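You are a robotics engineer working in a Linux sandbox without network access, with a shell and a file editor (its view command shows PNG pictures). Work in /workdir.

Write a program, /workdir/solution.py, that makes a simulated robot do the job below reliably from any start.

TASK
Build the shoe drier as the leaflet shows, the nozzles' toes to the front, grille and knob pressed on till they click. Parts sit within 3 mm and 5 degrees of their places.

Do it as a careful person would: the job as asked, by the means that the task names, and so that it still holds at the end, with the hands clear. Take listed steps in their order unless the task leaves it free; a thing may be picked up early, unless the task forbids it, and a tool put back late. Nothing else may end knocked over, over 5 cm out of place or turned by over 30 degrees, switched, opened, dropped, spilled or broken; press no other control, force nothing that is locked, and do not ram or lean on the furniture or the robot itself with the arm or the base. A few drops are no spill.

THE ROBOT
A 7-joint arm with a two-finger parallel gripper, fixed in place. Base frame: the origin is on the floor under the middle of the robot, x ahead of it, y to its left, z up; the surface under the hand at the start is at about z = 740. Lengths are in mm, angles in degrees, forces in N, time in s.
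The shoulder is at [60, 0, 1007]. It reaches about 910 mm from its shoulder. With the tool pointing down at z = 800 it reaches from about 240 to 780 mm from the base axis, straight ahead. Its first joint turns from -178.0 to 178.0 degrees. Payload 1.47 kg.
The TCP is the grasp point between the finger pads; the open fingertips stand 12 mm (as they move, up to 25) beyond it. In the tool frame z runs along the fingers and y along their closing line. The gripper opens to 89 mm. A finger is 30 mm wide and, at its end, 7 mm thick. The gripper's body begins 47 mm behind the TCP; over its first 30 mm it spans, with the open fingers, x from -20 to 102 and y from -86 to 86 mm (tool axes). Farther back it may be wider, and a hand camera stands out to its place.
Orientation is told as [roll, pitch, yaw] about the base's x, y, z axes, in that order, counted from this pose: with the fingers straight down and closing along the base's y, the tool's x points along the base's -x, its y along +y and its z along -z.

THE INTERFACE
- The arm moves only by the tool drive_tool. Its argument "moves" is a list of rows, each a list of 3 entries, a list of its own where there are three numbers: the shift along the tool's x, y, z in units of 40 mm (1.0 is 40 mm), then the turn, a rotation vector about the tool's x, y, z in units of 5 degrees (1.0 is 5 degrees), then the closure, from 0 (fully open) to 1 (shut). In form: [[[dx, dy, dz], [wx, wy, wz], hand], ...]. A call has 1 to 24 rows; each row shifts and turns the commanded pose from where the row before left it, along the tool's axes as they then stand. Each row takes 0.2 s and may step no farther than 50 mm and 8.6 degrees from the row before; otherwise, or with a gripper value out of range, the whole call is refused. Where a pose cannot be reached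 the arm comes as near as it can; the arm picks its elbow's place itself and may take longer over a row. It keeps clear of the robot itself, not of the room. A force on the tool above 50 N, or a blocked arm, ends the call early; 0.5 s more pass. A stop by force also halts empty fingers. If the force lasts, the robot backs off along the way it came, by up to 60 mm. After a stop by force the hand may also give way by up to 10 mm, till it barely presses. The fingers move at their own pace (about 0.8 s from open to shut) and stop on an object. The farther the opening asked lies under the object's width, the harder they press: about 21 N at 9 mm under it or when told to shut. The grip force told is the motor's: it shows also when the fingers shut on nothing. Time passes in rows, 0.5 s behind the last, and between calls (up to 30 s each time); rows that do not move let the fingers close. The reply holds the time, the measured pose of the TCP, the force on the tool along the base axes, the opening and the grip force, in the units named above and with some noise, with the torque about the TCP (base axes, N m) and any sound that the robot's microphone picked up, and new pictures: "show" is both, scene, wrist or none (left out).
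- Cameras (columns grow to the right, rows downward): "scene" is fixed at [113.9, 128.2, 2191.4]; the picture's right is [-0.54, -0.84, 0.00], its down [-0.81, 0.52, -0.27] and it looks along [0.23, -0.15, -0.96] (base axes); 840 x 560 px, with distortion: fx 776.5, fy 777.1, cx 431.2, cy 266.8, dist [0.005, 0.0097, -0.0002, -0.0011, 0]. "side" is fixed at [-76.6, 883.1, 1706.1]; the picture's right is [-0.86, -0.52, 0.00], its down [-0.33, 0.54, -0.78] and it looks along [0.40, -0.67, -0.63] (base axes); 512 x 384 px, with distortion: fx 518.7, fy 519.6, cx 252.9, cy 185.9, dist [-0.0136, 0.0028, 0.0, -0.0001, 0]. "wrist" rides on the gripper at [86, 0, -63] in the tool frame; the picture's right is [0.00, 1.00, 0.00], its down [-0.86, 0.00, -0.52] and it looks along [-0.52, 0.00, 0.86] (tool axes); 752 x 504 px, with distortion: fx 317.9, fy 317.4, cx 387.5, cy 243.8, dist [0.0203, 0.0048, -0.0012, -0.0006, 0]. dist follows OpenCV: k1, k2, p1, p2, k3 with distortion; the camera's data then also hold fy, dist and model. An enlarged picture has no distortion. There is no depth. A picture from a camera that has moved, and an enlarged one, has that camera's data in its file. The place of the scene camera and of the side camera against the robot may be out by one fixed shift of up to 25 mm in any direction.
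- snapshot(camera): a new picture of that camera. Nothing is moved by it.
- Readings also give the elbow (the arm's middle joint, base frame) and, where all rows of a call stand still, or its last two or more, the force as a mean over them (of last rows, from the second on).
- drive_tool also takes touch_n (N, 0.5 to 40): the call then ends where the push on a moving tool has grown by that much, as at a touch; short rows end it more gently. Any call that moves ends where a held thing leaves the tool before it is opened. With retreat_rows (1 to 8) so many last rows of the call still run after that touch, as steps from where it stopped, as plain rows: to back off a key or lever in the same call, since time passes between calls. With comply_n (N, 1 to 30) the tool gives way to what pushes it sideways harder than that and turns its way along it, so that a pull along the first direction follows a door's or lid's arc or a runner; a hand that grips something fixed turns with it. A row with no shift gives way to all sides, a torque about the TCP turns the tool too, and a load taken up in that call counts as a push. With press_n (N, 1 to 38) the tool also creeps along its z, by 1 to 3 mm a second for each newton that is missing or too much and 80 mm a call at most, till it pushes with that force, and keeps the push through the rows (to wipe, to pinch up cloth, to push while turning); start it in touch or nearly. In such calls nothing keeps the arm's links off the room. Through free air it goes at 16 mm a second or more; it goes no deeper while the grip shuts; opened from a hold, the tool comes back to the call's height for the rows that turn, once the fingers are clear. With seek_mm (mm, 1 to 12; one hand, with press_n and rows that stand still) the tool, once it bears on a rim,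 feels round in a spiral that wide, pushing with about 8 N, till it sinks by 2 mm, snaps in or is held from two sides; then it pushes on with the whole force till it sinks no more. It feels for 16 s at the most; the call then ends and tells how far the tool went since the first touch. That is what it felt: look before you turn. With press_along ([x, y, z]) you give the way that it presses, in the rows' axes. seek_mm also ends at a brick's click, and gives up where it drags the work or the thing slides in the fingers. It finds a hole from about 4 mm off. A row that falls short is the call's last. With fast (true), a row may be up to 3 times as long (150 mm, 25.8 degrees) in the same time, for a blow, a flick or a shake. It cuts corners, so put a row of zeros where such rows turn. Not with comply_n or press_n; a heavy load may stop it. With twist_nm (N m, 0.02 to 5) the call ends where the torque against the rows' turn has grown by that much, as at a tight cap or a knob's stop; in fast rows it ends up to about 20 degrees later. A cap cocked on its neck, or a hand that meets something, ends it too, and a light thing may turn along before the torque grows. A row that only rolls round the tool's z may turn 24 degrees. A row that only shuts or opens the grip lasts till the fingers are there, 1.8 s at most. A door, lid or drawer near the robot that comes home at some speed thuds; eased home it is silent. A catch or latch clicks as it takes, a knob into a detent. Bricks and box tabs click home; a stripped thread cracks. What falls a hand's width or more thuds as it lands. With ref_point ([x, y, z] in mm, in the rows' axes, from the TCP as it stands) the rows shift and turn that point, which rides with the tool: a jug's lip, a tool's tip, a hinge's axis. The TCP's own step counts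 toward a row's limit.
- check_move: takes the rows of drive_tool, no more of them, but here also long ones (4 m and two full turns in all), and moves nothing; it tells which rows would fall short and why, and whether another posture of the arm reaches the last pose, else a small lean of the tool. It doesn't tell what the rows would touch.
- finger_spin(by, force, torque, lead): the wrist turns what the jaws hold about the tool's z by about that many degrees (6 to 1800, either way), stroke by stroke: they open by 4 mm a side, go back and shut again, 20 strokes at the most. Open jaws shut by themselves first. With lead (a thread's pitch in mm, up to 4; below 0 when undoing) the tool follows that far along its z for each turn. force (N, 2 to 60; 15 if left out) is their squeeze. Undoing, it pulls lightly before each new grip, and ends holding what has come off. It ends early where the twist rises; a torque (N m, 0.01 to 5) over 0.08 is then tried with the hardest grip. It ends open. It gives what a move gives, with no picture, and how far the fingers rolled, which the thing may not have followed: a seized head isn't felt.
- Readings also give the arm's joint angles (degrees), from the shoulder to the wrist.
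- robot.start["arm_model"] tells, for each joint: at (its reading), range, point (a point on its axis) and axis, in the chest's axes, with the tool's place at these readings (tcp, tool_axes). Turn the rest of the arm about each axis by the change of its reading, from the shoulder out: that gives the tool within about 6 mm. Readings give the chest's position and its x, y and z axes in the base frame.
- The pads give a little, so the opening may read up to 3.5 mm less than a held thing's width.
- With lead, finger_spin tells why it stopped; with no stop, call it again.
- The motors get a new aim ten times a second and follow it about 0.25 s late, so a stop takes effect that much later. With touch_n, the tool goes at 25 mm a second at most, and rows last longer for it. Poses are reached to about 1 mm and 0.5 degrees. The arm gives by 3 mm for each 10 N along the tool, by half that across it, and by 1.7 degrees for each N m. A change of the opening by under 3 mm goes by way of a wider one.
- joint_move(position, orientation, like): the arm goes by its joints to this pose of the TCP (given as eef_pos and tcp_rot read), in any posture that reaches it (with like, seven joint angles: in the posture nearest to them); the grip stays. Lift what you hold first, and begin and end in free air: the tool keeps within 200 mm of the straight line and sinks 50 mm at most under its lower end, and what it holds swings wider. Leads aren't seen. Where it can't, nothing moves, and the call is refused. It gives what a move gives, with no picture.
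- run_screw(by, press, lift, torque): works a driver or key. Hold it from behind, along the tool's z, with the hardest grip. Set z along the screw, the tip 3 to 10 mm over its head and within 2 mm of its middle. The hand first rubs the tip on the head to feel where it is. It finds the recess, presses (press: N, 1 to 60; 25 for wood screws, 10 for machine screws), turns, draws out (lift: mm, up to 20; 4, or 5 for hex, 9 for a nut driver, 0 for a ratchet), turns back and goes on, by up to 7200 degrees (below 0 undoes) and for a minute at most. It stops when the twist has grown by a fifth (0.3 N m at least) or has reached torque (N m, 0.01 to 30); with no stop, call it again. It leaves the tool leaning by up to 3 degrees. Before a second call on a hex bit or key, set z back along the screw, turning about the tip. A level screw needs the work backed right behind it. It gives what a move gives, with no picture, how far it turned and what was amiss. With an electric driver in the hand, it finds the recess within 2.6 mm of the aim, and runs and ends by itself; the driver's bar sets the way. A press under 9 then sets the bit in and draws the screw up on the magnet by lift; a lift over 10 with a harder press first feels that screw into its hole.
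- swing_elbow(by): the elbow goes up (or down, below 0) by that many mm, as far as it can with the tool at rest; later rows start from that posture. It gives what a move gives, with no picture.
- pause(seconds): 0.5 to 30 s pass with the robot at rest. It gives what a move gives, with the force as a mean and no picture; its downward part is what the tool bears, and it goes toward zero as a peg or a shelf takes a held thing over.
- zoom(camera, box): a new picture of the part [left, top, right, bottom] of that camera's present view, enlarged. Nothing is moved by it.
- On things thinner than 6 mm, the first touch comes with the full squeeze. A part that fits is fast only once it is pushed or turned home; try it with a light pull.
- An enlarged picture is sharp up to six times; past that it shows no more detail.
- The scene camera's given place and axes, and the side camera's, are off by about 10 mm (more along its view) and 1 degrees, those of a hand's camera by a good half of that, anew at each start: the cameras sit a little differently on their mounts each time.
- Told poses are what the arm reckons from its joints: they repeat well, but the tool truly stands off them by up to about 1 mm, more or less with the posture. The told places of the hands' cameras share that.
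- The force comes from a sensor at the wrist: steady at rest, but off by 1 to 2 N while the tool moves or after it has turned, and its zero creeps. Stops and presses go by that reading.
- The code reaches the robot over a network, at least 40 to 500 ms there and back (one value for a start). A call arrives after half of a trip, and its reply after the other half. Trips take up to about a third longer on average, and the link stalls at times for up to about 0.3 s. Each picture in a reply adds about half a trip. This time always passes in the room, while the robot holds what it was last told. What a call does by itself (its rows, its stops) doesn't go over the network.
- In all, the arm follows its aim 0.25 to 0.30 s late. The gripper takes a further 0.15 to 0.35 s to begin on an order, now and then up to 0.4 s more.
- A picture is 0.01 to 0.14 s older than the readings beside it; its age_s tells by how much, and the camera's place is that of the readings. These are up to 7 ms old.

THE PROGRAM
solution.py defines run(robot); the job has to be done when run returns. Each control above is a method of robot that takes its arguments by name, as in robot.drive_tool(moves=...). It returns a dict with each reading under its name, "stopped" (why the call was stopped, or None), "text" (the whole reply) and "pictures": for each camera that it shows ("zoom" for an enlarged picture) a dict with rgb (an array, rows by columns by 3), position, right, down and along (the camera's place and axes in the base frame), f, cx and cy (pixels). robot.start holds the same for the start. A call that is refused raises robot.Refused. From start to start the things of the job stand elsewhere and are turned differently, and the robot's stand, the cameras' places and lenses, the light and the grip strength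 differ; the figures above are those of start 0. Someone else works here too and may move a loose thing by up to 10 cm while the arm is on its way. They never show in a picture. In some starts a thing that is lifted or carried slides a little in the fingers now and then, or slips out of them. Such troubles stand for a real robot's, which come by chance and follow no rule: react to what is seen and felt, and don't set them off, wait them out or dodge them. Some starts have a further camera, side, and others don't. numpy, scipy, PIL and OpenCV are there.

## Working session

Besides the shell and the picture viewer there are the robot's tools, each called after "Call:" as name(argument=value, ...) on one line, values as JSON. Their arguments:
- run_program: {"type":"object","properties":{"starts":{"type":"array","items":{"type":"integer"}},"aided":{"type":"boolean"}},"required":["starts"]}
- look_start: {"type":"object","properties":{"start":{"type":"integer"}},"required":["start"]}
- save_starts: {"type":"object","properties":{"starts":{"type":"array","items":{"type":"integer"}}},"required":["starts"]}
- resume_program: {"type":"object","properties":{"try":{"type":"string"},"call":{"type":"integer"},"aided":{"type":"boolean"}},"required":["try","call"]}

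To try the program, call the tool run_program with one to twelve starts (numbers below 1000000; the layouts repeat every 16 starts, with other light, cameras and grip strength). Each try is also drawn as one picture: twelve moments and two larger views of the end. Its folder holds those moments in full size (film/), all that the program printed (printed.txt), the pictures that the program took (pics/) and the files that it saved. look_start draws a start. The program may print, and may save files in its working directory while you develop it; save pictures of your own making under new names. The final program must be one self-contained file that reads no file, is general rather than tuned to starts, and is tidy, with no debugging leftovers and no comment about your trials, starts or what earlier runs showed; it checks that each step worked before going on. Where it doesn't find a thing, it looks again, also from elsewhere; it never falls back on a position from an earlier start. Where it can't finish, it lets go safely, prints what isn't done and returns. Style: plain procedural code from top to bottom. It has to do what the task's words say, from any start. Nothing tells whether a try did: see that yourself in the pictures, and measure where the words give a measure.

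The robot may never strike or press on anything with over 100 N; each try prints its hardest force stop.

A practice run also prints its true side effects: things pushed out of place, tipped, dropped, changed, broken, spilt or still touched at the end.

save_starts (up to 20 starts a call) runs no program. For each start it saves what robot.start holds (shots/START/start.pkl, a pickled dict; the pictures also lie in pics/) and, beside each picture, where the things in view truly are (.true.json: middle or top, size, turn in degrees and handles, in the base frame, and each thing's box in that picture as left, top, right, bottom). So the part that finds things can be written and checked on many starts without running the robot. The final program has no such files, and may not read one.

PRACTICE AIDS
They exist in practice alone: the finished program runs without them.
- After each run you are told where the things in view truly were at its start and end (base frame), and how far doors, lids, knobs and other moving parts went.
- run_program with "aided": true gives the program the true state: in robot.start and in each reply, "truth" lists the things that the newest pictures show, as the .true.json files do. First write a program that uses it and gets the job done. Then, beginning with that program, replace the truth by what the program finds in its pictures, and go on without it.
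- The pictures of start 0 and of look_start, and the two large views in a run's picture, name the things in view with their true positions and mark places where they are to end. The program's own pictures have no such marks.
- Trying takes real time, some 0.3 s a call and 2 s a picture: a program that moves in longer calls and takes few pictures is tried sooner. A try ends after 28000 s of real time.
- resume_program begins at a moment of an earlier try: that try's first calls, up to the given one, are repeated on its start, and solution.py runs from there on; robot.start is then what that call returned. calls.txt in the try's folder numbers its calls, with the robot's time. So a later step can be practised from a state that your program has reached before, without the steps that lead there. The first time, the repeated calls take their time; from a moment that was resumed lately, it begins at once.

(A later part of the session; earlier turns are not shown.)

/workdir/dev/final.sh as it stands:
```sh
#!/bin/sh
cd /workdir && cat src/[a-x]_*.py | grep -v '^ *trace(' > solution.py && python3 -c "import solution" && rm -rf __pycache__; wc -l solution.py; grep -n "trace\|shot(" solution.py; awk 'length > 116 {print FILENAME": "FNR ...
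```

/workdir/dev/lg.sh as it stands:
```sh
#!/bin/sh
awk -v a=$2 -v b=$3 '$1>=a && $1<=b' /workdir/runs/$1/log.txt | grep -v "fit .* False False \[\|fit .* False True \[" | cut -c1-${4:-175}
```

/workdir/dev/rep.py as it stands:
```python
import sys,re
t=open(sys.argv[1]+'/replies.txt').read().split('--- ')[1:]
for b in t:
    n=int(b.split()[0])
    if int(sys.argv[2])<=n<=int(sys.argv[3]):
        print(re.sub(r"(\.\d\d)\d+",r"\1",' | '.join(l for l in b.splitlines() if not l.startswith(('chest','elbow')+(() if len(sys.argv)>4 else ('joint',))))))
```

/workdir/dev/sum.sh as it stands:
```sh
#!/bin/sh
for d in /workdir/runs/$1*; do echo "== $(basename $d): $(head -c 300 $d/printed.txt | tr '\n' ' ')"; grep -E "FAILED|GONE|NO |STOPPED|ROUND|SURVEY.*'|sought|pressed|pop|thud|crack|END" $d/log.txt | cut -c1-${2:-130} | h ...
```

Call:
run_program(starts=[53,57,60,61,65,67,68,75,78,79,80,82])

```text
start 53: the program ran to its end; ended at 916 s after 573 calls; force stops 0; side effects: none; picture: runs/023_start53/film.png
truly, at the start (base frame, mm): drip collar middle [338.0, 409.0, 748.0], turned 131.0 degrees; air tube middle [524.0, 348.0, 792.0], turned 67.0 degrees; nozzle middle [350.0, -275.0, 784.0], turned -90.0 degrees; drip collar middle [336.0, 234.0, 758.0], turned 110.0 degrees; air tube middle [607.0, 297.0, 792.0], turned 83.0 degrees; nozzle middle [350.0, -385.0, 784.0], turned -90.0 degrees; drip collar middle [431.0, 364.0, 757.0], turned -131.0 degrees; air tube middle [513.0, 254.0, 792.0], turned 178.0 degrees; riser tube middle [575.0, -309.0, 782.0], turned 24.0 degrees; nozzle middle [465.0, -275.0, 784.0], turned -90.0 degrees; drip collar middle [436.0, 196.0, 758.0], turned 32.0 degrees; air tube middle [534.0, 140.0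, 792.0], turned -43.0 degrees; riser tube middle [644.0, -376.0, 772.0], turned 1.0 degrees; nozzle middle [465.0, -385.0, 784.0], turned -90.0 degrees; charcoal cartridge middle [285.0, 136.0, 772.0], turned 176.0 degrees; charcoal cartridge middle [540.0, -413.0, 772.0], turned 160.0 degrees
truly, at the end (base frame, mm): drip collar middle [547.0, 60.0, 803.0], turned 117.0 degrees; air tube middle [457.0, 61.0, 845.0], turned 53.0 degrees; nozzle middle [445.0, -160.0, 906.0], turned -91.0 degrees; drip collar middle [547.0, -160.0, 803.0], turned 35.0 degrees; air tube middle [547.0, -160.0, 845.0], turned 38.0 degrees; nozzle middle [536.0, -161.0, 956.0], turned -89.0 degrees; drip collar middle [457.0, -160.0, 803.0], turned 136.0 degrees; air tube middle [548.0, 60.0, 845.0], turned 148.0 degrees; riser tube middle [548.0, 60.0, 905.0], turned 54.0 degrees; nozzle middle [445.0, 61.0, 906.0], turned -90.0 degrees; drip collar middle [458.0, 60.0, 803.0], turned 17.0 degrees; air tube middle [457.0, -160.0, 845.0], turned -135.0 degrees; riser tube middle [548.0, -160.0, 905.0], turned 16.0 degrees; nozzle middle [536.0, 60.0, 956.0], turned -89.0 degrees; charcoal cartridge middle [466.0, -4.0, 817.0], turned 147.0 degrees; charcoal cartridge middle [466.0, -96.0, 817.0], turned -163.0 degrees
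The shoe drier is built.

start 57: the program ran to its end; ended at 864 s after 602 calls; force stops 0; side effects: none; picture: runs/023_start57/film.png
truly, at the start (base frame, mm): drip collar middle [377.0, 360.0, 758.0], turned -90.0 degrees; air tube middle [632.0, 192.0, 792.0], turned 63.0 degrees; nozzle middle [400.0, -225.0, 784.0], turned -90.0 degrees; drip collar middle [377.0, 272.0, 758.0], turned -90.0 degrees; air tube middle [408.0, 428.0, 782.0], turned -106.0 degrees; nozzle middle [400.0, -335.0, 784.0], turned -90.0 degrees; drip collar middle [673.0, 266.0, 758.0], turned 49.0 degrees; air tube middle [591.0, 271.0, 792.0], turned -103.0 degrees; riser tube middle [519.0, -408.0, 782.0], turned 151.0 degrees; nozzle middle [515.0, -225.0, 784.0], turned -90.0 degrees; drip collar middle [498.0, 261.0, 758.0], turned 153.0 degrees; air tube middle [616.0, 390.0, 792.0], turned -108.0 degrees; riser tube middle [587.0, -212.0, 782.0], turned 164.0 degrees; nozzle middle [515.0, -335.0, 784.0], turned -90.0 degrees; charcoal cartridge middle [521.0, 186.0, 772.0], turned 104.0 degrees; charcoal cartridge middle [633.0, -267.0, 772.0], turned -119.0 degrees
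truly, at the end (base frame, mm): drip collar middle [508.0, -110.0, 803.0], turned 103.0 degrees; air tube middle [597.0, -110.0, 845.0], turned 33.0 degrees; nozzle middle [496.0, -109.0, 906.0], turned -89.0 degrees; drip collar middle [597.0, 111.0, 803.0], turned -120.0 degrees; air tube middle [508.0, -110.0, 845.0], turned -166.0 degrees; nozzle middle [586.0, -109.0, 956.0], turned -91.0 degrees; drip collar middle [598.0, -110.0, 803.0], turned 1.0 degrees; air tube middle [597.0, 111.0, 845.0], turned -120.0 degrees; riser tube middle [597.0, 111.0, 905.0], turned -150.0 degrees; nozzle middle [494.0, 111.0, 906.0], turned -90.0 degrees; drip collar middle [508.0, 111.0, 803.0], turned 168.0 degrees; air tube middle [507.0, 111.0, 845.0], turned -123.0 degrees; riser tube middle [597.0, -110.0, 905.0], turned 164.0 degrees; nozzle middle [586.0, 111.0, 956.0], turned -89.0 degrees; charcoal cartridge middle [516.0, -46.0, 817.0], turned 12.0 degrees; charcoal cartridge middle [516.0, 46.0, 817.0], turned -89.0 degrees
The shoe drier is built.

start 60: the program ran to its end; ended at 916 s after 609 calls; force stops 0; side effects: none; picture: runs/023_start60/film.png
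truly, at the start (base frame, mm): drip collar middle [512.0, 496.0, 748.0], turned -98.0 degrees; air tube middle [652.0, 445.0, 792.0], turned 83.0 degrees; nozzle middle [400.0, -175.0, 784.0], turned -90.0 degrees; drip collar middle [351.0, 269.0, 758.0], turned -144.0 degrees; air tube middle [666.0, 360.0, 792.0], turned -131.0 degrees; nozzle middle [400.0, -285.0, 784.0], turned -90.0 degrees; drip collar middle [368.0, 430.0, 758.0], turned -152.0 degrees; air tube middle [636.0, 274.0, 792.0], turned -19.0 degrees; riser tube middle [539.0, -354.0, 782.0], turned 36.0 degrees; nozzle middle [515.0, -175.0, 784.0], turned -90.0 degrees; drip collar middle [465.0, 290.0, 758.0], turned 24.0 degrees; air tube middle [583.0, 425.0, 792.0], turned 138.0 degrees; riser tube middle [745.0, -266.0, 758.0], turned 90.0 degrees; nozzle middle [515.0, -285.0, 784.0], turned -90.0 degrees; charcoal cartridge middle [341.0, -112.0, 772.0], turned -13.0 degrees; charcoal cartridge middle [399.0, -20.0, 772.0], turned 15.0 degrees
truly, at the end (base frame, mm): drip collar middle [507.0, -59.0, 803.0], turned 109.0 degrees; air tube middle [508.0, -60.0, 845.0], turned 53.0 degrees; nozzle middle [496.0, -60.0, 906.0], turned -90.0 degrees; drip collar middle [597.0, 161.0, 803.0], turned -174.0 degrees; air tube middle [508.0, 160.0, 845.0], turned -146.0 degrees; nozzle middle [585.0, -60.0, 956.0], turned -90.0 degrees; drip collar middle [597.0, -59.0, 803.0], turned 118.0 degrees; air tube middle [598.0, 160.0, 845.0], turned -34.0 degrees; riser tube middle [598.0, 159.0, 905.0], turned 81.0 degrees; nozzle middle [496.0, 160.0, 906.0], turned -89.0 degrees; drip collar middle [507.0, 159.0, 803.0], turned 53.0 degrees; air tube middle [596.0, -60.0, 845.0], turned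 93.0 degrees; riser tube middle [596.0, -60.0, 905.0], turned -120.0 degrees; nozzle middle [586.0, 159.0, 956.0], turned -90.0 degrees; charcoal cartridge middle [516.0, 5.0, 817.0], turned 2.0 degrees; charcoal cartridge middle [516.0, 95.0, 817.0], turned 31.0 degrees
The shoe drier is built.

start 61: the program ran to its end; ended at 1047 s after 604 calls; force stops 0; side effects: none; picture: runs/023_start61/film.png
truly, at the start (base frame, mm): drip collar middle [340.0, 422.0, 758.0], turned -8.0 degrees; air tube middle [420.0, 509.0, 782.0], turned 31.0 degrees; nozzle middle [400.0, -175.0, 784.0], turned -90.0 degrees; drip collar middle [377.0, 322.0, 758.0], turned -90.0 degrees; air tube middle [467.0, 439.0, 792.0], turned 171.0 degrees; nozzle middle [400.0, -285.0, 784.0], turned -90.0 degrees; drip collar middle [472.0, 355.0, 758.0], turned 132.0 degrees; air tube middle [610.0, 428.0, 792.0], turned 176.0 degrees; riser tube middle [512.0, -357.0, 782.0], turned 102.0 degrees; nozzle middle [515.0, -175.0, 784.0], turned -90.0 degrees; drip collar middle [683.0, 359.0, 756.0], turned 35.0 degrees; air tube middle [547.0, 258.0, 792.0], turned 165.0 degrees; riser tube middle [410.0, -68.0, 782.0], turned -160.0 degrees; nozzle middle [515.0, -285.0, 784.0], turned -90.0 degrees; charcoal cartridge middle [315.0, -206.0, 762.0], turned -159.0 degrees; charcoal cartridge middle [458.0, -221.0, 772.0], turned -85.0 degrees
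truly, at the end (base frame, mm): drip collar middle [508.0, 160.0, 803.0], turned -143.0 degrees; air tube middle [508.0, 160.0, 845.0], turned -14.0 degrees; nozzle middle [495.0, -60.0, 906.0], turned -90.0 degrees; drip collar middle [598.0, 160.0, 803.0], turned -90.0 degrees; air tube middle [598.0, 160.0, 845.0], turned 141.0 degrees; nozzle middle [585.0, -60.0, 956.0], turned -89.0 degrees; drip collar middle [597.0, -60.0, 803.0], turned 41.0 degrees; air tube middle [508.0, -60.0, 845.0], turned 131.0 degrees; riser tube middle [598.0, 160.0, 905.0], turned 178.0 degrees; nozzle middle [496.0, 161.0, 906.0], turned -90.0 degrees; drip collar middle [506.0, -60.0, 803.0], turned 52.0 degrees; air tube middle [598.0, -60.0, 845.0], turned 134.0 degrees; riser tube middle [597.0, -59.0, 905.0], turned -115.0 degrees; nozzle middle [586.0, 160.0, 956.0], turned -89.0 degrees; charcoal cartridge middle [516.0, 96.0, 817.0], turned -131.0 degrees; charcoal cartridge middle [515.0, 4.0, 817.0], turned -130.0 degrees
The shoe drier is built.

start 65: the program ran to its end; ended at 949 s after 576 calls; force stops 0; side effects: none; picture: runs/023_start65/film.png
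truly, at the start (base frame, mm): drip collar middle [430.0, 537.0, 748.0], turned -139.0 degrees; air tube middle [587.0, 504.0, 792.0], turned 149.0 degrees; nozzle middle [350.0, -125.0, 784.0], turned -90.0 degrees; drip collar middle [298.0, 443.0, 758.0], turned 67.0 degrees; air tube middle [313.0, 371.0, 792.0], turned -3.0 degrees; nozzle middle [350.0, -235.0, 784.0], turned -90.0 degrees; drip collar middle [572.0, 434.0, 758.0], turned -2.0 degrees; air tube middle [406.0, 433.0, 792.0], turned -33.0 degrees; riser tube middle [463.0, -326.0, 772.0], turned -169.0 degrees; nozzle middle [465.0, -125.0, 784.0], turned -90.0 degrees; drip collar middle [646.0, 396.0, 754.0], turned 13.0 degrees; air tube middle [345.0, 531.0, 782.0], turned -103.0 degrees; riser tube middle [589.0, -105.0, 782.0], turned -89.0 degrees; nozzle middle [465.0, -235.0, 784.0], turned -90.0 degrees; charcoal cartridge middle [281.0, -134.0, 772.0], turned -170.0 degrees; charcoal cartridge middle [285.0, -175.0, 772.0], turned 27.0 degrees
truly, at the end (base frame, mm): drip collar middle [458.0, -10.0, 803.0], turned -169.0 degrees; air tube middle [457.0, -11.0, 845.0], turned 119.0 degrees; nozzle middle [445.0, -11.0, 906.0], turned -90.0 degrees; drip collar middle [547.0, 210.0, 803.0], turned 7.0 degrees; air tube middle [546.0, -10.0, 845.0], turned -63.0 degrees; nozzle middle [535.0, -10.0, 956.0], turned -90.0 degrees; drip collar middle [547.0, -10.0, 803.0], turned -167.0 degrees; air tube middle [457.0, 210.0, 845.0], turned -48.0 degrees; riser tube middle [547.0, -10.0, 905.0], turned -124.0 degrees; nozzle middle [446.0, 210.0, 906.0], turned -91.0 degrees; drip collar middle [456.0, 211.0, 803.0], turned 51.0 degrees; air tube middle [547.0, 211.0, 845.0],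 turned -133.0 degrees; riser tube middle [547.0, 210.0, 905.0], turned -45.0 degrees; nozzle middle [536.0, 211.0, 956.0], turned -89.0 degrees; charcoal cartridge middle [466.0, 54.0, 817.0], turned -170.0 degrees; charcoal cartridge middle [466.0, 146.0, 817.0], turned 132.0 degrees
The shoe drier is built.

start 67: the program ran to its end; ended at 895 s after 630 calls; force stops 0; side effects: none; picture: runs/023_start67/film.png
truly, at the start (base frame, mm): drip collar middle [329.0, 401.0, 758.0], turned -158.0 degrees; air tube middle [372.0, 506.0, 782.0], turned 157.0 degrees; nozzle middle [400.0, -175.0, 784.0], turned -90.0 degrees; drip collar middle [363.0, 319.0, 758.0], turned 169.0 degrees; air tube middle [610.0, 243.0, 792.0], turned -5.0 degrees; nozzle middle [386.0, -268.0, 783.0], turned 117.0 degrees; drip collar middle [420.0, 421.0, 758.0], turned 58.0 degrees; air tube middle [469.0, 497.0, 782.0], turned -122.0 degrees; riser tube middle [612.0, -192.0, 782.0], turned -2.0 degrees; nozzle middle [515.0, -175.0, 784.0], turned -90.0 degrees; drip collar middle [589.0, 500.0, 748.0], turned 171.0 degrees; air tube middle [627.0, 382.0, 792.0], turned -168.0 degrees; riser tube middle [388.0, -430.0, 758.0], turned 176.0 degrees; nozzle middle [515.0, -285.0, 784.0], turned -90.0 degrees; charcoal cartridge middle [532.0, -224.0, 772.0], turned -156.0 degrees; charcoal cartridge middle [336.0, 151.0, 772.0], turned -178.0 degrees
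truly, at the end (base frame, mm): drip collar middle [598.0, -60.0, 803.0], turned 158.0 degrees; air tube middle [597.0, 160.0, 845.0], turned 113.0 degrees; nozzle middle [495.0, -60.0, 906.0], turned -90.0 degrees; drip collar middle [598.0, 160.0, 803.0], turned 140.0 degrees; air tube middle [507.0, -60.0, 845.0], turned -54.0 degrees; nozzle middle [585.0, 160.0, 956.0], turned -90.0 degrees; drip collar middle [507.0, 161.0, 803.0], turned 118.0 degrees; air tube middle [507.0, 161.0, 845.0], turned -152.0 degrees; riser tube middle [598.0, 160.0, 905.0], turned 28.0 degrees; nozzle middle [496.0, 161.0, 906.0], turned -91.0 degrees; drip collar middle [508.0, -60.0, 803.0], turned 127.0 degrees; air tube middle [597.0, -60.0, 845.0], turned 162.0 degrees; riser tube middle [598.0, -60.0, 905.0], turned -157.0 degrees; nozzle middle [586.0, -61.0, 956.0], turned -89.0 degrees; charcoal cartridge middle [516.0, 5.0, 817.0], turned -81.0 degrees; charcoal cartridge middle [516.0, 95.0, 817.0], turned 167.0 degrees
The shoe drier is built.

start 68: the program ran to its end; ended at 819 s after 578 calls; force stops 0; side effects: none; picture: runs/023_start68/film.png
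truly, at the start (base frame, mm): drip collar middle [41.0, 443.0, 758.0], turned -134.0 degrees; air tube middle [197.0, 766.0, 758.0], turned -139.0 degrees; nozzle middle [477.0, 88.0, 784.0], turned -45.0 degrees; drip collar middle [59.0, 611.0, 748.0], turned -53.0 degrees; air tube middle [112.0, 415.0, 792.0], turned -133.0 degrees; nozzle middle [555.0, 11.0, 784.0], turned -45.0 degrees; drip collar middle [-18.0, 494.0, 755.0], turned -74.0 degrees; air tube middle [292.0, 639.0, 792.0], turned 121.0 degrees; riser tube middle [619.0, 216.0, 782.0], turned 16.0 degrees; nozzle middle [559.0, 170.0, 784.0], turned -45.0 degrees; drip collar middle [204.0, 518.0, 758.0], turned -136.0 degrees; air tube middle [308.0, 511.0, 792.0], turned 151.0 degrees; riser tube middle [609.0, -32.0, 782.0], turned -13.0 degrees; nozzle middle [636.0, 92.0, 784.0], turned -45.0 degrees; charcoal cartridge middle [410.0, 139.0, 772.0], turned 64.0 degrees; charcoal cartridge middle [457.0, 158.0, 772.0], turned 35.0 degrees
truly, at the end (base frame, mm): drip collar middle [536.0, 308.0, 803.0], turned 135.0 degrees; air tube middle [380.0, 465.0, 845.0], turned -135.0 degrees; nozzle middle [463.0, 238.0, 906.0], turned -45.0 degrees; drip collar middle [472.0, 246.0, 803.0], turned 156.0 degrees; air tube middle [316.0, 401.0, 845.0], turned -164.0 degrees; nozzle middle [527.0, 300.0, 956.0], turned -44.0 degrees; drip collar middle [316.0, 402.0, 803.0], turned -104.0 degrees; air tube middle [535.0, 309.0, 845.0], turned 76.0 degrees; riser tube middle [535.0, 309.0, 905.0], turned 31.0 degrees; nozzle middle [308.0, 393.0, 906.0], turned -45.0 degrees; drip collar middle [380.0, 465.0, 803.0], turned -151.0 degrees; air tube middle [472.0, 245.0, 845.0], turned 75.0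 degrees; riser tube middle [380.0, 464.0, 905.0], turned 47.0 degrees; nozzle middle [372.0, 456.0, 956.0], turned -44.0 degrees; charcoal cartridge middle [368.0, 362.0, 817.0], turned 94.0 degrees; charcoal cartridge middle [433.0, 298.0, 817.0], turned 20.0 degrees
The shoe drier is built.

start 75: the program ran to its end; ended at 877 s after 585 calls; force stops 0; side effects: none; picture: runs/023_start75/film.png
truly, at the start (base frame, mm): drip collar middle [448.0, 487.0, 748.0], turned -22.0 degrees; air tube middle [438.0, 344.0, 792.0], turned -174.0 degrees; nozzle middle [400.0, -175.0, 784.0], turned -90.0 degrees; drip collar middle [353.0, 384.0, 758.0], turned -54.0 degrees; air tube middle [359.0, 530.0, 757.0], turned 176.0 degrees; nozzle middle [400.0, -285.0, 784.0], turned -90.0 degrees; drip collar middle [351.0, 241.0, 758.0], turned -102.0 degrees; air tube middle [554.0, 339.0, 792.0], turned -180.0 degrees; riser tube middle [399.0, -100.0, 782.0], turned -159.0 degrees; nozzle middle [498.0, -180.0, 783.0], turned 129.0 degrees; drip collar middle [623.0, 390.0, 758.0], turned -158.0 degrees; air tube middle [545.0, 522.0, 758.0], turned 177.0 degrees; riser tube middle [660.0, -334.0, 782.0], turned 145.0 degrees; nozzle middle [515.0, -285.0, 784.0], turned -90.0 degrees; charcoal cartridge middle [315.0, -18.0, 762.0], turned -49.0 degrees; charcoal cartridge middle [711.0, -201.0, 762.0], turned 86.0 degrees
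truly, at the end (base frame, mm): drip collar middle [507.0, -61.0, 803.0], turned -64.0 degrees; air tube middle [508.0, 160.0, 845.0], turned 157.0 degrees; nozzle middle [495.0, 159.0, 906.0], turned -90.0 degrees; drip collar middle [598.0, -60.0, 803.0], turned -129.0 degrees; air tube middle [597.0, 160.0, 845.0], turned 51.0 degrees; nozzle middle [585.0, 160.0, 956.0], turned -90.0 degrees; drip collar middle [506.0, 160.0, 803.0], turned -57.0 degrees; air tube middle [508.0, -60.0, 845.0], turned 132.0 degrees; riser tube middle [597.0, 160.0, 905.0], turned -129.0 degrees; nozzle middle [585.0, -61.0, 956.0], turned -89.0 degrees; drip collar middle [596.0, 160.0, 803.0], turned -144.0 degrees; air tube middle [598.0, -60.0, 845.0], turned 134.0 degrees; riser tube middle [597.0, -60.0, 905.0], turned 174.0 degrees; nozzle middle [496.0, -61.0, 906.0], turned -89.0 degrees; charcoal cartridge middle [516.0, 5.0, 817.0], turned -59.0 degrees; charcoal cartridge middle [516.0, 96.0, 817.0], turned 116.0 degrees
The shoe drier is built.

start 78: the program ran to its end; ended at 840 s after 589 calls; force stops 0; side effects: none; picture: runs/023_start78/film.png
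truly, at the start (base frame, mm): drip collar middle [393.0, 365.0, 757.0], turned 176.0 degrees; air tube middle [628.0, 221.0, 792.0], turned 179.0 degrees; nozzle middle [400.0, -275.0, 784.0], turned -90.0 degrees; drip collar middle [322.0, 240.0, 757.0], turned -20.0 degrees; air tube middle [525.0, 224.0, 792.0], turned 119.0 degrees; nozzle middle [400.0, -385.0, 784.0], turned -90.0 degrees; drip collar middle [643.0, 332.0, 758.0], turned -115.0 degrees; air tube middle [521.0, 405.0, 757.0], turned 0.0 degrees; riser tube middle [641.0, -423.0, 782.0], turned -8.0 degrees; nozzle middle [515.0, -275.0, 784.0], turned -90.0 degrees; drip collar middle [607.0, 148.0, 758.0], turned 109.0 degrees; air tube middle [328.0, 102.0, 792.0], turned 84.0 degrees; riser tube middle [707.0, -350.0, 772.0], turned -114.0 degrees; nozzle middle [515.0, -385.0, 784.0], turned -90.0 degrees; charcoal cartridge middle [443.0, 151.0, 772.0], turned -76.0 degrees; charcoal cartridge middle [430.0, -332.0, 772.0], turned -162.0 degrees
truly, at the end (base frame, mm): drip collar middle [508.0, -160.0, 803.0], turned 36.0 degrees; air tube middle [507.0, -161.0, 845.0], turned 149.0 degrees; nozzle middle [496.0, -160.0, 906.0], turned -89.0 degrees; drip collar middle [597.0, -159.0, 803.0], turned -34.0 degrees; air tube middle [598.0, -160.0, 845.0], turned 75.0 degrees; nozzle middle [587.0, -160.0, 956.0], turned -90.0 degrees; drip collar middle [598.0, 61.0, 803.0], turned -130.0 degrees; air tube middle [598.0, 60.0, 845.0], turned 27.0 degrees; riser tube middle [598.0, -160.0, 905.0], turned 7.0 degrees; nozzle middle [496.0, 60.0, 906.0], turned -90.0 degrees; drip collar middle [507.0, 61.0, 803.0], turned 4.0 degrees; air tube middle [508.0, 60.0, 845.0], turned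 70.0 degrees; riser tube middle [598.0, 60.0, 905.0], turned -84.0 degrees; nozzle middle [586.0, 60.0, 956.0], turned -90.0 degrees; charcoal cartridge middle [516.0, -5.0, 817.0], turned -91.0 degrees; charcoal cartridge middle [517.0, -96.0, 817.0], turned -87.0 degrees
The shoe drier is built.

start 79: the program ran to its end; ended at 1014 s after 568 calls; force stops 0; side effects: none; picture: runs/023_start79/film.png
truly, at the start (base frame, mm): drip collar middle [432.0, 444.0, 758.0], turned 24.0 degrees; air tube middle [716.0, 510.0, 757.0], turned -4.0 degrees; nozzle middle [450.0, -175.0, 784.0], turned -90.0 degrees; drip collar middle [624.0, 376.0, 758.0], turned -2.0 degrees; air tube middle [555.0, 307.0, 792.0], turned -171.0 degrees; nozzle middle [450.0, -285.0, 784.0], turned -90.0 degrees; drip collar middle [745.0, 321.0, 754.0], turned 84.0 degrees; air tube middle [461.0, 338.0, 792.0], turned 96.0 degrees; riser tube middle [707.0, -197.0, 782.0], turned -119.0 degrees; nozzle middle [565.0, -175.0, 784.0], turned -90.0 degrees; drip collar middle [526.0, 415.0, 758.0], turned 18.0 degrees; air tube middle [633.0, 307.0, 792.0], turned 116.0 degrees; riser tube middle [703.0, -264.0, 782.0], turned 125.0 degrees; nozzle middle [565.0, -285.0, 784.0], turned -90.0 degrees; charcoal cartridge middle [383.0, -291.0, 772.0], turned 44.0 degrees; charcoal cartridge middle [407.0, -129.0, 772.0], turned -9.0 degrees
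truly, at the end (base frame, mm): drip collar middle [648.0, -60.0, 803.0], turned -36.0 degrees; air tube middle [647.0, 160.0, 845.0], turned -45.0 degrees; nozzle middle [546.0, -60.0, 906.0], turned -88.0 degrees; drip collar middle [557.0, 161.0, 803.0], turned -2.0 degrees; air tube middle [558.0, 160.0, 845.0], turned 174.0 degrees; nozzle middle [636.0, -60.0, 956.0], turned -90.0 degrees; drip collar middle [557.0, -60.0, 803.0], turned 168.0 degrees; air tube middle [558.0, -60.0, 845.0], turned 51.0 degrees; riser tube middle [648.0, -60.0, 905.0], turned -103.0 degrees; nozzle middle [546.0, 160.0, 906.0], turned -89.0 degrees; drip collar middle [646.0, 160.0, 803.0], turned -12.0 degrees; air tube middle [648.0, -60.0, 845.0], turned 86.0 degrees; riser tube middle [647.0, 160.0, 905.0], turned -160.0 degrees; nozzle middle [635.0, 161.0, 956.0], turned -90.0 degrees; charcoal cartridge middle [566.0, 4.0, 817.0], turned 43.0 degrees; charcoal cartridge middle [567.0, 96.0, 817.0], turned 51.0 degrees
The shoe drier is built.

start 80: the program ran to its end; ended at 800 s after 579 calls; force stops 0; side effects: none; picture: runs/023_start80/film.png
truly, at the start (base frame, mm): drip collar middle [733.0, 285.0, 756.0], turned 9.0 degrees; air tube middle [575.0, 411.0, 757.0], turned -1.0 degrees; nozzle middle [450.0, -275.0, 784.0], turned -90.0 degrees; drip collar middle [418.0, 317.0, 758.0], turned -79.0 degrees; air tube middle [505.0, 394.0, 782.0], turned -96.0 degrees; nozzle middle [450.0, -385.0, 784.0], turned -90.0 degrees; drip collar middle [666.0, 383.0, 753.0], turned -148.0 degrees; air tube middle [602.0, 203.0, 792.0], turned 100.0 degrees; riser tube middle [710.0, -290.0, 782.0], turned -137.0 degrees; nozzle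 middle [565.0, -275.0, 784.0], turned -90.0 degrees; drip collar middle [522.0, 177.0, 758.0], turned -14.0 degrees; air tube middle [417.0, 244.0, 792.0], turned 149.0 degrees; riser tube middle [440.0, -483.0, 772.0], turned 128.0 degrees; nozzle middle [565.0, -385.0, 784.0], turned -90.0 degrees; charcoal cartridge middle [358.0, -288.0, 762.0], turned -28.0 degrees; charcoal cartridge middle [456.0, -102.0, 772.0], turned 51.0 degrees
truly, at the end (base frame, mm): drip collar middle [557.0, -159.0, 803.0], turned 70.0 degrees; air tube middle [648.0, 60.0, 845.0], turned -103.0 degrees; nozzle middle [636.0, 60.0, 956.0], turned -90.0 degrees; drip collar middle [647.0, 60.0, 803.0], turned -108.0 degrees; air tube middle [647.0, -160.0, 845.0], turned -155.0 degrees; nozzle middle [635.0, -160.0, 956.0], turned -90.0 degrees; drip collar middle [556.0, 60.0, 803.0], turned 101.0 degrees; air tube middle [557.0, -160.0, 845.0], turned 69.0 degrees; riser tube middle [646.0, -160.0, 905.0], turned -121.0 degrees; nozzle middle [545.0, 60.0, 906.0], turned -90.0 degrees; drip collar middle [647.0, -160.0, 803.0], turned -119.0 degrees; air tube middle [557.0, 60.0, 845.0], turned 118.0 degrees; riser tube middle [648.0, 60.0, 905.0], turned 173.0 degrees; nozzle middle [545.0, -161.0, 906.0], turned -90.0 degrees; charcoal cartridge middle [566.0, -96.0, 817.0], turned -13.0 degrees; charcoal cartridge middle [566.0, -3.0, 817.0], turned 66.0 degrees
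The shoe drier is built.

start 82: the program ran to its end; ended at 960 s after 703 calls; force stops 0; side effects: none; picture: runs/023_start82/film.png
truly, at the start (base frame, mm): drip collar middle [474.0, 485.0, 758.0], turned -168.0 degrees; air tube middle [735.0, 315.0, 792.0], turned -158.0 degrees; nozzle middle [479.0, -113.0, 783.0], turned 152.0 degrees; drip collar middle [622.0, 550.0, 748.0], turned -143.0 degrees; air tube middle [552.0, 296.0, 792.0], turned 80.0 degrees; nozzle middle [500.0, -235.0, 784.0], turned -90.0 degrees; drip collar middle [725.0, 480.0, 758.0], turned -115.0 degrees; air tube middle [655.0, 296.0, 792.0], turned -91.0 degrees; riser tube middle [722.0, -149.0, 782.0], turned -21.0 degrees; nozzle middle [572.0, -143.0, 769.0], turned 153.0 degrees; drip collar middle [553.0, 392.0, 758.0], turned 160.0 degrees; air tube middle [429.0, 359.0, 792.0], turned 158.0 degrees; riser tube middle [458.0, -303.0, 782.0], turned -57.0 degrees; nozzle middle [615.0, -235.0, 784.0], turned -90.0 degrees; charcoal cartridge middle [769.0, 89.0, 772.0], turned -95.0 degrees; charcoal cartridge middle [454.0, 0.0, 772.0], turned -33.0 degrees
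truly, at the end (base frame, mm): drip collar middle [697.0, 211.0, 803.0], turned -168.0 degrees; air tube middle [608.0, -10.0, 845.0], turned 172.0 degrees; nozzle middle [684.0, 211.0, 956.0], turned -90.0 degrees; drip collar middle [607.0, 210.0, 803.0], turned 103.0 degrees; air tube middle [697.0, -9.0, 845.0], turned 50.0 degrees; nozzle middle [596.0, -10.0, 906.0], turned -90.0 degrees; drip collar middle [608.0, -10.0, 803.0], turned -167.0 degrees; air tube middle [608.0, 211.0, 845.0], turned -106.0 degrees; riser tube middle [696.0, 211.0, 905.0], turned 6.0 degrees; nozzle middle [686.0, -10.0, 956.0], turned -90.0 degrees; drip collar middle [697.0, -9.0, 803.0], turned 70.0 degrees; air tube middle [697.0, 211.0, 845.0], turned 128.0 degrees; riser tube middle [698.0, -10.0, 905.0], turned -27.0 degrees; nozzle middle [596.0, 211.0, 906.0], turned -90.0 degrees; charcoal cartridge middle [617.0, 54.0, 817.0], turned -96.0 degrees; charcoal cartridge middle [616.0, 147.0, 817.0], turned -19.0 degrees
The shoe drier is built.
```

```bash
cd /workdir; cp -r src src_023; sh dev/sum.sh 023 140; echo; cat runs/023_*/log.txt | grep " marks " | awk '{print $4,$5,$6}' | sort | uniq -c; cat runs/023_*/log.txt | grep -c " end "; cat runs/023_*/log.txt | grep INSPECT | awk '{k=$5; s=$(NF-2); g=$(NF-1); a=$NF; if(!(k in m)||s<m[k])m[k]=s; if(g>G[k])G[k]=g; if(a>A[k])A[k]=a; n[k]++} END{for(k in m)print k,n[k],m[k],G[k],A[k]}'
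```

```text
== 023_start53: The shoe drier is built. 
573  916.1 END cpu 100.40
== 023_start57: The shoe drier is built. 
303  431.6 STOPPED the held thing left the tool; the commanded pose is now the measured one
303  431.6 SOUND [heard: thud]
303  431.6 FAILED
319  449.0 ROUND 3 {}
602  863.7 END cpu 94.42
== 023_start60: The shoe drier is built. 
609  915.5 END cpu 102.40
== 023_start61: The shoe drier is built. 
 86  153.0 FAILED
 99  171.0 GONE filter [358.44 237.44 750.19] 0.00 s003.jpg
 99  171.0 ROUND 3 {}
604 1047.2 END cpu 121.41
== 023_start65: The shoe drier is built. 
162  270.1 STOPPED refused
575  949.2 END cpu 99.47
== 023_start67: The shoe drier is built. 
522  727.7 STOPPED the held thing left the tool; the commanded pose is now the measured one
522  727.7 FAILED
539  746.6 ROUND 3 {}
630  894.6 END cpu 115.06
== 023_start68: The shoe drier is built. 
578  819.4 END cpu 115.43
== 023_start75: The shoe drier is built. 
585  877.2 END cpu 132.38
== 023_start78: The shoe drier is built. 
291  412.2 FAILED
304  425.1 ROUND 3 {}
589  840.4 END cpu 111.61
== 023_start79: The shoe drier is built. 
568 1014.2 END cpu 107.82
== 023_start80: The shoe drier is built. 
579  799.6 END cpu 113.09
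== 023_start82: The shoe drier is built. 
160  215.4 STOPPED stopped in row 8: it sank and bears again, or is held from two sides; the commanded pose is now the measured one
160  215.4 sought -0.23
313  424.9 SOUND [heard: thud]
314  426.1 STOPPED the held thing left the tool; the commanded pose is now the measured one
314  426.1 FAILED
330  442.6 ROUND 3 {}
371  502.6 STOPPED refused
372  505.2 STOPPED stopped in row 10: the held thing left the tool; the commanded pose is now the measured one
372  505.2 SOUND [heard: thud]
372  505.2 FAILED
387  522.0 ROUND 3 {}
702  960.0 END cpu 142.56

     24 cartridge 1.00 same
     14 filter 1.00 same
     12 grille 1.00 same
     12 knob 0.00 same
62
air 48 0.61 1.46 0.19
cartridge 24 0.80 1.20 
grille 12 0.87 0.51 0.36
riser 24 0.70 1.91 0.93
knob 12 0.88 0.72 
nozzle 48 0.62 2.10 2.87
collar 48 0.67 1.30 2.25
```

```bash
cd /workdir; sh dev/lg.sh 023_start82 295 420 170 | grep -v " fit \|stray"; python dev/rep.py runs/023_start82 366 373 j; echo; sh dev/lg.sh 023_start78 275 330 170 | grep -v " fit \|stray"; python dev/rep.py runs/023_start78 284 292
```

```text
297  399.5 see collar 1.00 [ 0.58 -0.21 -0.  ] 0.00 s049.jpg
297  399.5 LEFT 6 0.62 0.00
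297  399.5 PLAN 7 collar [620.72 550.58 739.56] 3.92 24.00 54.00 0
306  414.0 see collar 0.92 [0.04 0.42 0.  ] 0.00 s050.jpg
310  421.1 closed 53.20 54.00 [-0.91  0.18  0.55] [ 0.1 -0.2 -0. ] [-0.10 0.10 0.40] 24.20
312  423.1 grip collar [0.98 0.96 0.94] [-0.01 -0.57 -0.06] [ 0.16 -0.25 -0.26] s051.jpg
313  424.9 SOUND [heard: thud]
314  426.1 STOPPED the held thing left the tool; the commanded pose is now the measured one
314  426.1 FAILED
330  442.6 ROUND 3 {}
330  442.6 PLAN 7 collar [622.27 550.55 739.56] 3.92 24.00 54.00 0
338  452.9 see collar 0.96 [-0.1  -0.25  0.  ] 0.00 s052.jpg
342  459.4 closed 52.80 54.00 [-0.36 -0.1   0.71] [ 0.1 -0.2 -0. ] [0.00 0.20 0.20] 24.10
344  461.2 grip collar [0.95 0.95 0.92] [-0.44 -0.54 -0.07] [-0.09 -0.01  0.01] s053.jpg
349  467.6 grip collar [0.97 0.96 0.93] [-0.05  0.02 -0.02] [-0.28 -0.05  0.03] s054.jpg
350  467.6 seat base 0.98 94 [ 1.31  0.14 -0.17] [-0.03  0.05 -0.06] s055.jpg
352  475.4 lowered [ 0.23 -0.07  0.07] [-1.20 -0.70 4.90] False
355  478.6 see collar 0.98 [-0.35 -0.49 -0.  ] 0.00 s056.jpg
355  478.6 LEFT 7 0.60 0.00
355  478.6 PLAN 8 collar [723.93 481.02 749.56] 5.70 35.00 54.00 0
364  492.4 see collar 0.99 [ 0.25 -1.03 -0.  ] 0.00 s057.jpg
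368  498.6 closed 53.50 54.00 [-0.46 -1.26  0.64] [0.  0.1 0. ] [0.40 -0.20 0.40] 23.70
370  500.4 grip collar [0.99 0.97 0.94] [-0.19 -0.55  0.43] [-0.31  0.04 -0.57] s058.jpg
371  502.6 STOPPED refused
372  505.2 STOPPED stopped in row 10: the held thing left the tool; the commanded pose is now the measured one
372  505.2 SOUND [heard: thud]
372  505.2 FAILED
387  522.0 ROUND 3 {}
387  522.0 PLAN 8 collar [728.97 404.56 749.56] 4.82 24.00 54.00 0
395  531.8 see collar 0.99 [ 0.38 -0.31  0.  ] 0.00 s059.jpg
399  538.3 closed 52.40 54.00 [-1.46  0.05  2.77] [ 0.24  0.1  -0.09] [-0.10 -0.70 4.70] 23.70
401  540.1 grip collar [0.93 0.90 0.88] [ 0.06 -0.54  0.23] [-0.25 -0.25  0.55] s060.jpg
406  546.0 grip collar [0.98 0.96 0.93] [ 0.15  0.   -0.06] [ 0.21  0.12 -0.48] s061.jpg
407  546.0 seat base 0.94 99 [0.15 0.2  0.14] [-0.1  -0.03 -0.03] s062.jpg
409  554.1 lowered [ 0.37  0.1  -0.03] [-0.10 -0.20 0.40] True
412  557.1 see collar 0.98 [ 0.65  0.06 -0.  ] 0.00 s063.jpg
412  557.1 LEFT 8 0.65 0.00
412  557.1 PLAN 9 air tube [428.08 359.12 749.56] 0.00 0.00 36.00 0
420  568.0 see air tube 0.94 [ 0.28  0.56 -0.  ] 0.00 s064.jpg
366 drive_tool rows=9 {'touch_n': 6} | time: 496.2 | eef_pos: [718.0, 481.5, 779.7] | tcp_rot: [0.0, -35.1, 0.0] | force: [0.3, 0.2, 0.1] | torque: [-0.02, 0.05, -0.01] | width: 65.5 | gripper_force: 0.1 | joint angles: [43.2, 74.2, -7.1, 41.5, -25.5, 40.6, -121.1] | joints allow a turn about the tool's z of: [320.0, -60.0]
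367 drive_tool rows=1 {} | time: 497.6 | eef_pos: [718.0, 481.4, 779.7] | tcp_rot: [0.0, -35.1, 0.0] | force: [0.3, -0.1, 0.4] | mean force: [0.21, 0.0, 0.2] | torque: [-0.02, 0.03, -0.02] | width: 53.5 | gripper_force: 24.2 | joint angles: [43.2, 74.2, -7.1, 41.5, -25.5, 40.6, -121.1] | joints allow a turn about the tool's z of: [320.0, -60.0]
368 drive_tool rows=2 {} | time: 498.6 | eef_pos: [718.0, 481.4, 779.7] | tcp_rot: [0.0, -35.1, 0.0] | force: [0.4, -0.2, 0.4] | mean force: [0.41, -0.08, 0.38] | torque: [0.0, 0.02, -0.01] | width: 53.5 | gripper_force: 23.7 | joint angles: [43.2, 74.2, -7.1, 41.5, -25.5, 40.6, -121.1] | joints allow a turn about the tool's z of: [320.0, -60.0]
369 drive_tool rows=6 {} | time: 500.4 | eef_pos: [718.2, 480.9, 839.3] | tcp_rot: [0.0, -35.0, 0.0] | force: [0.3, -0.1, -0.2] | torque: [0.01, 0.03, 0.01] | width: 53.5 | gripper_force: 24.5 | joint angles: [43.0, 67.6, -5.8, 44.0, -25.2, 44.3, -123.5] | joints allow a turn about the tool's z of: [320.0, -50.0]
370 zoom rows=0 {'camera': 'wrist', 'box': [149, 149, 626, 469]} | 1.58 times; it has an f, cx and cy of its own
371 drive_tool rows=4 {} | time: 502.6 | eef_pos: [701.7, 469.6, 935.1] | tcp_rot: [-0.1, -35.0, 0.0] | force: [0.3, 0.0, -0.4] | torque: [0.0, 0.03, -0.01] | width: 53.5 | gripper_force: 23.7 | joint angles: [44.7, 54.0, -7.3, 53.2, -22.6, 48.3, -126.7] | joints allow a turn about the tool's z of: [330.0, -50.0]
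372 drive_tool rows=23 {} | time: 505.2 | eef_pos: [733.7, 333.2, 913.0] | tcp_rot: [14.5, -16.9, -53.3] | force: [0.5, -0.7, 0.3] | torque: [0.03, 0.05, 0.01] | width: 41.5 | gripper_force: 0.1 | joint angles: [35.2, 50.3, -9.4, 58.3, -8.9, 55.4, -94.6] | joints allow a turn about the tool's z of: [290.0, -90.0] | heard: thud | stopped in row 10: the held thing left the tool; the commanded pose is now the measured one
373 drive_tool rows=1 {} | time: 506.7 | eef_pos: [733.3, 335.3, 913.6] | tcp_rot: [14.8, -16.7, -53.1] | force: [-0.3, 0.0, -0.1] | mean force: [-0.36, 0.08, -0.1] | torque: [-0.02, -0.05, 0.0] | width: 65.5 | gripper_force: 0.1 | joint angles: [35.2, 50.0, -9.2, 58.7, -8.9, 54.9, -94.8] | joints allow a turn about the tool's z of: [290.0, -90.0]

276  388.5 grip collar [0.98 0.96 0.94] [-0.1   0.04 -0.03] [-0.36 -0.12  0.51] s043.jpg
277  388.5 seat base 0.96 84 [ 1.1   0.3  -0.41] [ 0.1  -0.03 -0.02] s044.jpg
279  396.4 lowered [0.47 0.58 0.2 ] [-0.20 0.00 0.70] True
282  399.6 see collar 0.99 [0.11 0.59 0.  ] 0.00 s045.jpg
282  399.6 LEFT 7 0.60 0.00
282  399.6 PLAN 8 collar [390.9  368.12 739.34] 11.93 45.00 54.00 0
291  412.2 see collar 0.35 [0.75 0.59 0.  ] 0.34 s046.jpg
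291  412.2 FAILED
304  425.1 ROUND 3 {}
304  425.1 PLAN 8 collar [392.62 363.19 749.08] 2.25 12.00 54.00 0
312  438.1 see collar 0.95 [-0.26  0.34 -0.  ] 0.09 s047.jpg
316  444.8 closed 53.60 54.00 [-0.65 -0.37 -0.15] [ 0.12 -0.41 -0.23] [0.10 0.30 0.50] 28.50
318  446.6 grip collar [0.97 0.94 0.92] [-0.57 -0.18  0.26] [ 0.63 -0.46 -0.42] s048.jpg
323  455.2 grip collar [0.97 0.95 0.92] [-0.28 -0.02  0.24] [ 0.09 -0.08 -0.1 ] s049.jpg
324  455.2 seat base 0.98 48 [-0.46  0.29 -0.07] [-0.01 -0.04 -0.26] s050.jpg
326  463.1 lowered [-0.06 -0.17 -0.33] [-0.30 0.10 0.40] True
329  466.4 see collar 0.98 [-0.01 -0.06 -0.  ] 0.00 s051.jpg
329  466.4 LEFT 8 0.06 0.00
329  466.4 PLAN 9 air tube [519.43 363.8  757.6 ] 7.88 55.00 36.00 0
284 joint_move rows=0 {'position': [362.41, 338.48, 968.93], 'orientation': [0.0, 31.10, -135.00], 'like': [47.75, -20.11, 0.59, 149.73, -4.63, 19.37, 7.31]} | time: 403.8 | eef_pos: [361.9, 339.4, 969.1] | tcp_rot: [0.0, 31.1, -135.0] | force: [-0.3, 0.1, -0.3] | torque: [0.01, -0.09, -0.01] | width: 88.7 | gripper_force: 0.0
285 drive_tool rows=1 {} | time: 404.6 | eef_pos: [362.8, 337.1, 968.2] | tcp_rot: [0.0, 31.1, -135.0] | force: [0.0, 0.0, -0.2] | torque: [0.02, -0.03, 0.01] | width: 88.7 | gripper_force: 0.0
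286 zoom rows=0 {'camera': 'wrist', 'box': [0, 0, 752, 504]} | 1.01 times; it has an f, cx and cy of its own
287 drive_tool rows=1 {} | time: 406.5 | eef_pos: [362.9, 337.2, 968.4] | tcp_rot: [0.1, 31.1, -135.0] | force: [-0.2, -0.1, -0.2] | mean force: [-0.18, -0.01, -0.19] | torque: [0.03, -0.06, 0.01] | width: 66.0 | gripper_force: 0.1
288 joint_move rows=0 {'position': [393.60, 377.54, 918.56], 'orientation': [5.30, 8.45, 161.58], 'like': [53.28, 10.81, -0.93, 111.74, -11.01, 60.18, 76.88]} | time: 408.7 | eef_pos: [394.2, 377.5, 918.8] | tcp_rot: [5.2, 8.7, 161.4] | force: [-0.1, -0.4, -0.2] | torque: [0.05, -0.03, 0.01] | width: 65.7 | gripper_force: 0.1
289 joint_move rows=0 {'position': [397.45, 373.11, 882.50], 'orientation': [5.40, 40.73, 94.23], 'like': [58.92, 41.84, -2.44, 73.60, -17.51, 101.03, 146.67]} | time: 411.0 | eef_pos: [397.7, 373.1, 882.6] | tcp_rot: [5.4, 40.7, 94.4] | force: [-0.2, -0.3, 0.2] | torque: [0.04, -0.04, 0.01] | width: 66.0 | gripper_force: 0.1
290 drive_tool rows=3 {} | time: 412.2 | eef_pos: [397.8, 372.7, 830.9] | tcp_rot: [5.4, 40.8, 93.9] | force: [-0.5, 0.0, 0.3] | torque: [0.03, -0.08, 0.05] | width: 65.7 | gripper_force: 0.2
291 zoom rows=0 {'camera': 'wrist', 'box': [193, 200, 583, 462]} | 1.93 times; it has an f, cx and cy of its own
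292 drive_tool rows=1 {} | time: 414.2 | eef_pos: [397.8, 372.9, 831.2] | tcp_rot: [5.3, 40.7, 93.9] | force: [-0.3, 0.0, 0.2] | mean force: [-0.25, 0.0, 0.23] | torque: [0.01, -0.06, 0.03] | width: 88.7 | gripper_force: 0.0
```

```bash
cd /workdir; grep " end " runs/023_start53/log.txt runs/023_start80/log.txt | cut -c1-120; grep " views " runs/023_start53/log.txt; cd dev; python - <<'E'
import cv2,numpy as np,re
ims=[]
for r in ('023_start53','023_start80'):
    L=[l.split()[-1] for l in open(f'/workdir/runs/{r}/log.txt') if ' end ' in l]
    ims.append(np.hstack([cv2.resize(cv2.imread(f'/workdir/runs/{r}/{n}'),(300,201),interpolation=cv2.INTER_AREA) for n in L[:5]]))
L=re.findall(r's\d+.jpg',[l for l in open('/workdir/runs/023_start53/log.txt') if ' views ' in l][-1])
ims.append(np.hstack([cv2.resize(cv2.imread(f'/workdir/runs/023_start53/{n}'),(500,335),interpolation=cv2.INTER_AREA) for n in L]))
cv2.imwrite('o1.png',np.vstack(ims))
E
```

```text
runs/023_start53/log.txt: 73  123.2 end filter 0.97 0.88 1.00 1.49 s001.jpg
runs/023_start53/log.txt:101  164.4 end grille 0.98 0.83 1.00 1.58 s007.jpg
runs/023_start53/log.txt:129  209.4 end cartridge 1.00 0.94 1.00 1.66 s013.jpg
runs/023_start53/log.txt:157  252.7 end cartridge 1.00 0.94 1.00 1.69 s019.jpg
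runs/023_start53/log.txt:190  300.9 end knob 0.77 1.00 1.00 1.41 s027.jpg
runs/023_start80/log.txt: 72  105.3 end filter 0.97 0.88 1.00 1.25 s001.jpg
runs/023_start80/log.txt:101  140.9 end grille 0.97 0.83 1.00 1.10 s007.jpg
runs/023_start80/log.txt:136  187.9 end cartridge 1.00 0.94 1.00 1.09 s015.jpg
runs/023_start80/log.txt:164  222.1 end cartridge 1.00 0.94 1.00 1.16 s021.jpg
runs/023_start80/log.txt:193  257.0 end knob 0.77 1.00 1.00 1.08 s027.jpg
572  911.0 views [s103.jpg s104.jpg s105.jpg]
```

View /workdir/dev/o1.png

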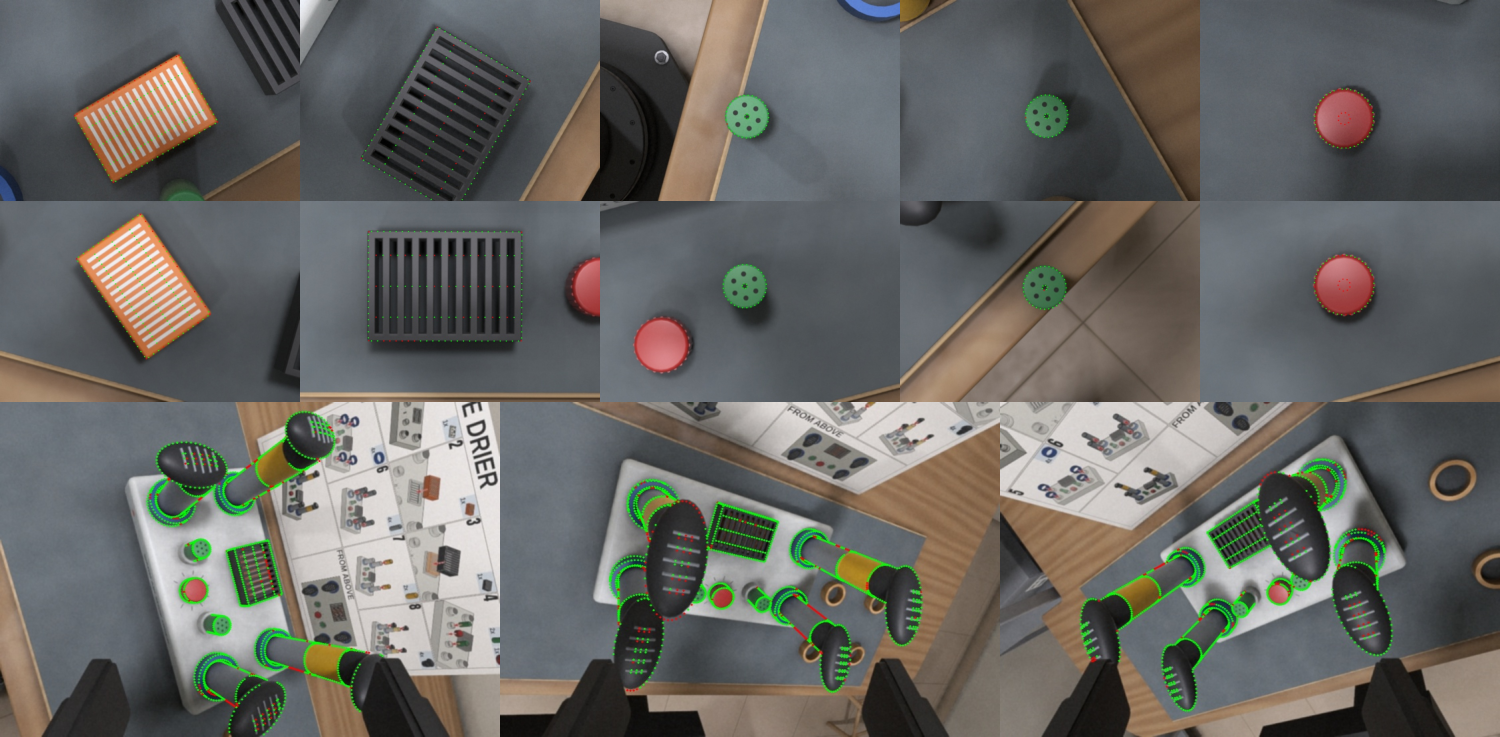

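```bash
cd /workdir; sh dev/final.sh; cat > dev/lint.py <<'E'
import ast,builtins,collections
src=open('/workdir/solution.py').read(); tree=ast.parse(src)
loads=collections.Counter(n.id for n in ast.walk(tree) if isinstance(n,ast.Name) and isinstance(n.ctx,ast.Load))
top=set()
for n in tree.body:
    if isinstance(n,ast.FunctionDef): top.add(n.name)
    elif isinstance(n,ast.Assign): top|={x.id for t in n.targets for x in ast.walk(t) if isinstance(x,ast.Name)}
    elif isinstance(n,(ast.Import,ast.ImportFrom)): top|={a.asname or a.name for a in n.names}
print('unused top:',[t for t in top if not loads[t]])
for f in tree.body:
    if isinstance(f,ast.FunctionDef):
        st={x.id for x in ast.walk(f) if isinstance(x,ast.Name) and isinstance(x.ctx,ast.Store)}|{a.arg for x in ast.walk(f) if isinstance(x,ast.arguments) for a in x.args+[y for y in (x.vararg,x.kwarg) if y]}|{x.name for x in ast.walk(f) if isinstance(x,(ast.FunctionDef,ast.ExceptHandler)) and x is not f and x.name}
        ld={x.id for x in ast.walk(f) if isinstance(x,ast.Name) and isinstance(x.ctx,ast.Load)}
        un=st-ld-{'_'}; und=ld-st-top-set(dir(builtins)); sh=st&top
        if un or und or sh: print(f.name,'unused',un,'undefined',und,'shadows',sh)
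print('no doc:',[f.name for f in tree.body if isinstance(f,ast.FunctionDef) and not ast.get_docstring(f) and f.end_lineno-f.lineno>3])
E
python dev/lint.py; grep -n -i "trial\|layout\|debug\|truth\|open(\|pickle\|start [0-9]\|TODO" solution.py
```

```text
1710 solution.py
unused top: ['run']
spot_base unused set() undefined set() shadows {'offset'}
see_seat unused set() undefined set() shadows {'seat'}
no doc: ['circle', 'line', 'finger_solids', 'obstacles', 'note', 'colour_masks', 'as_view', 'base_in', 'colour_match', 'run']
```

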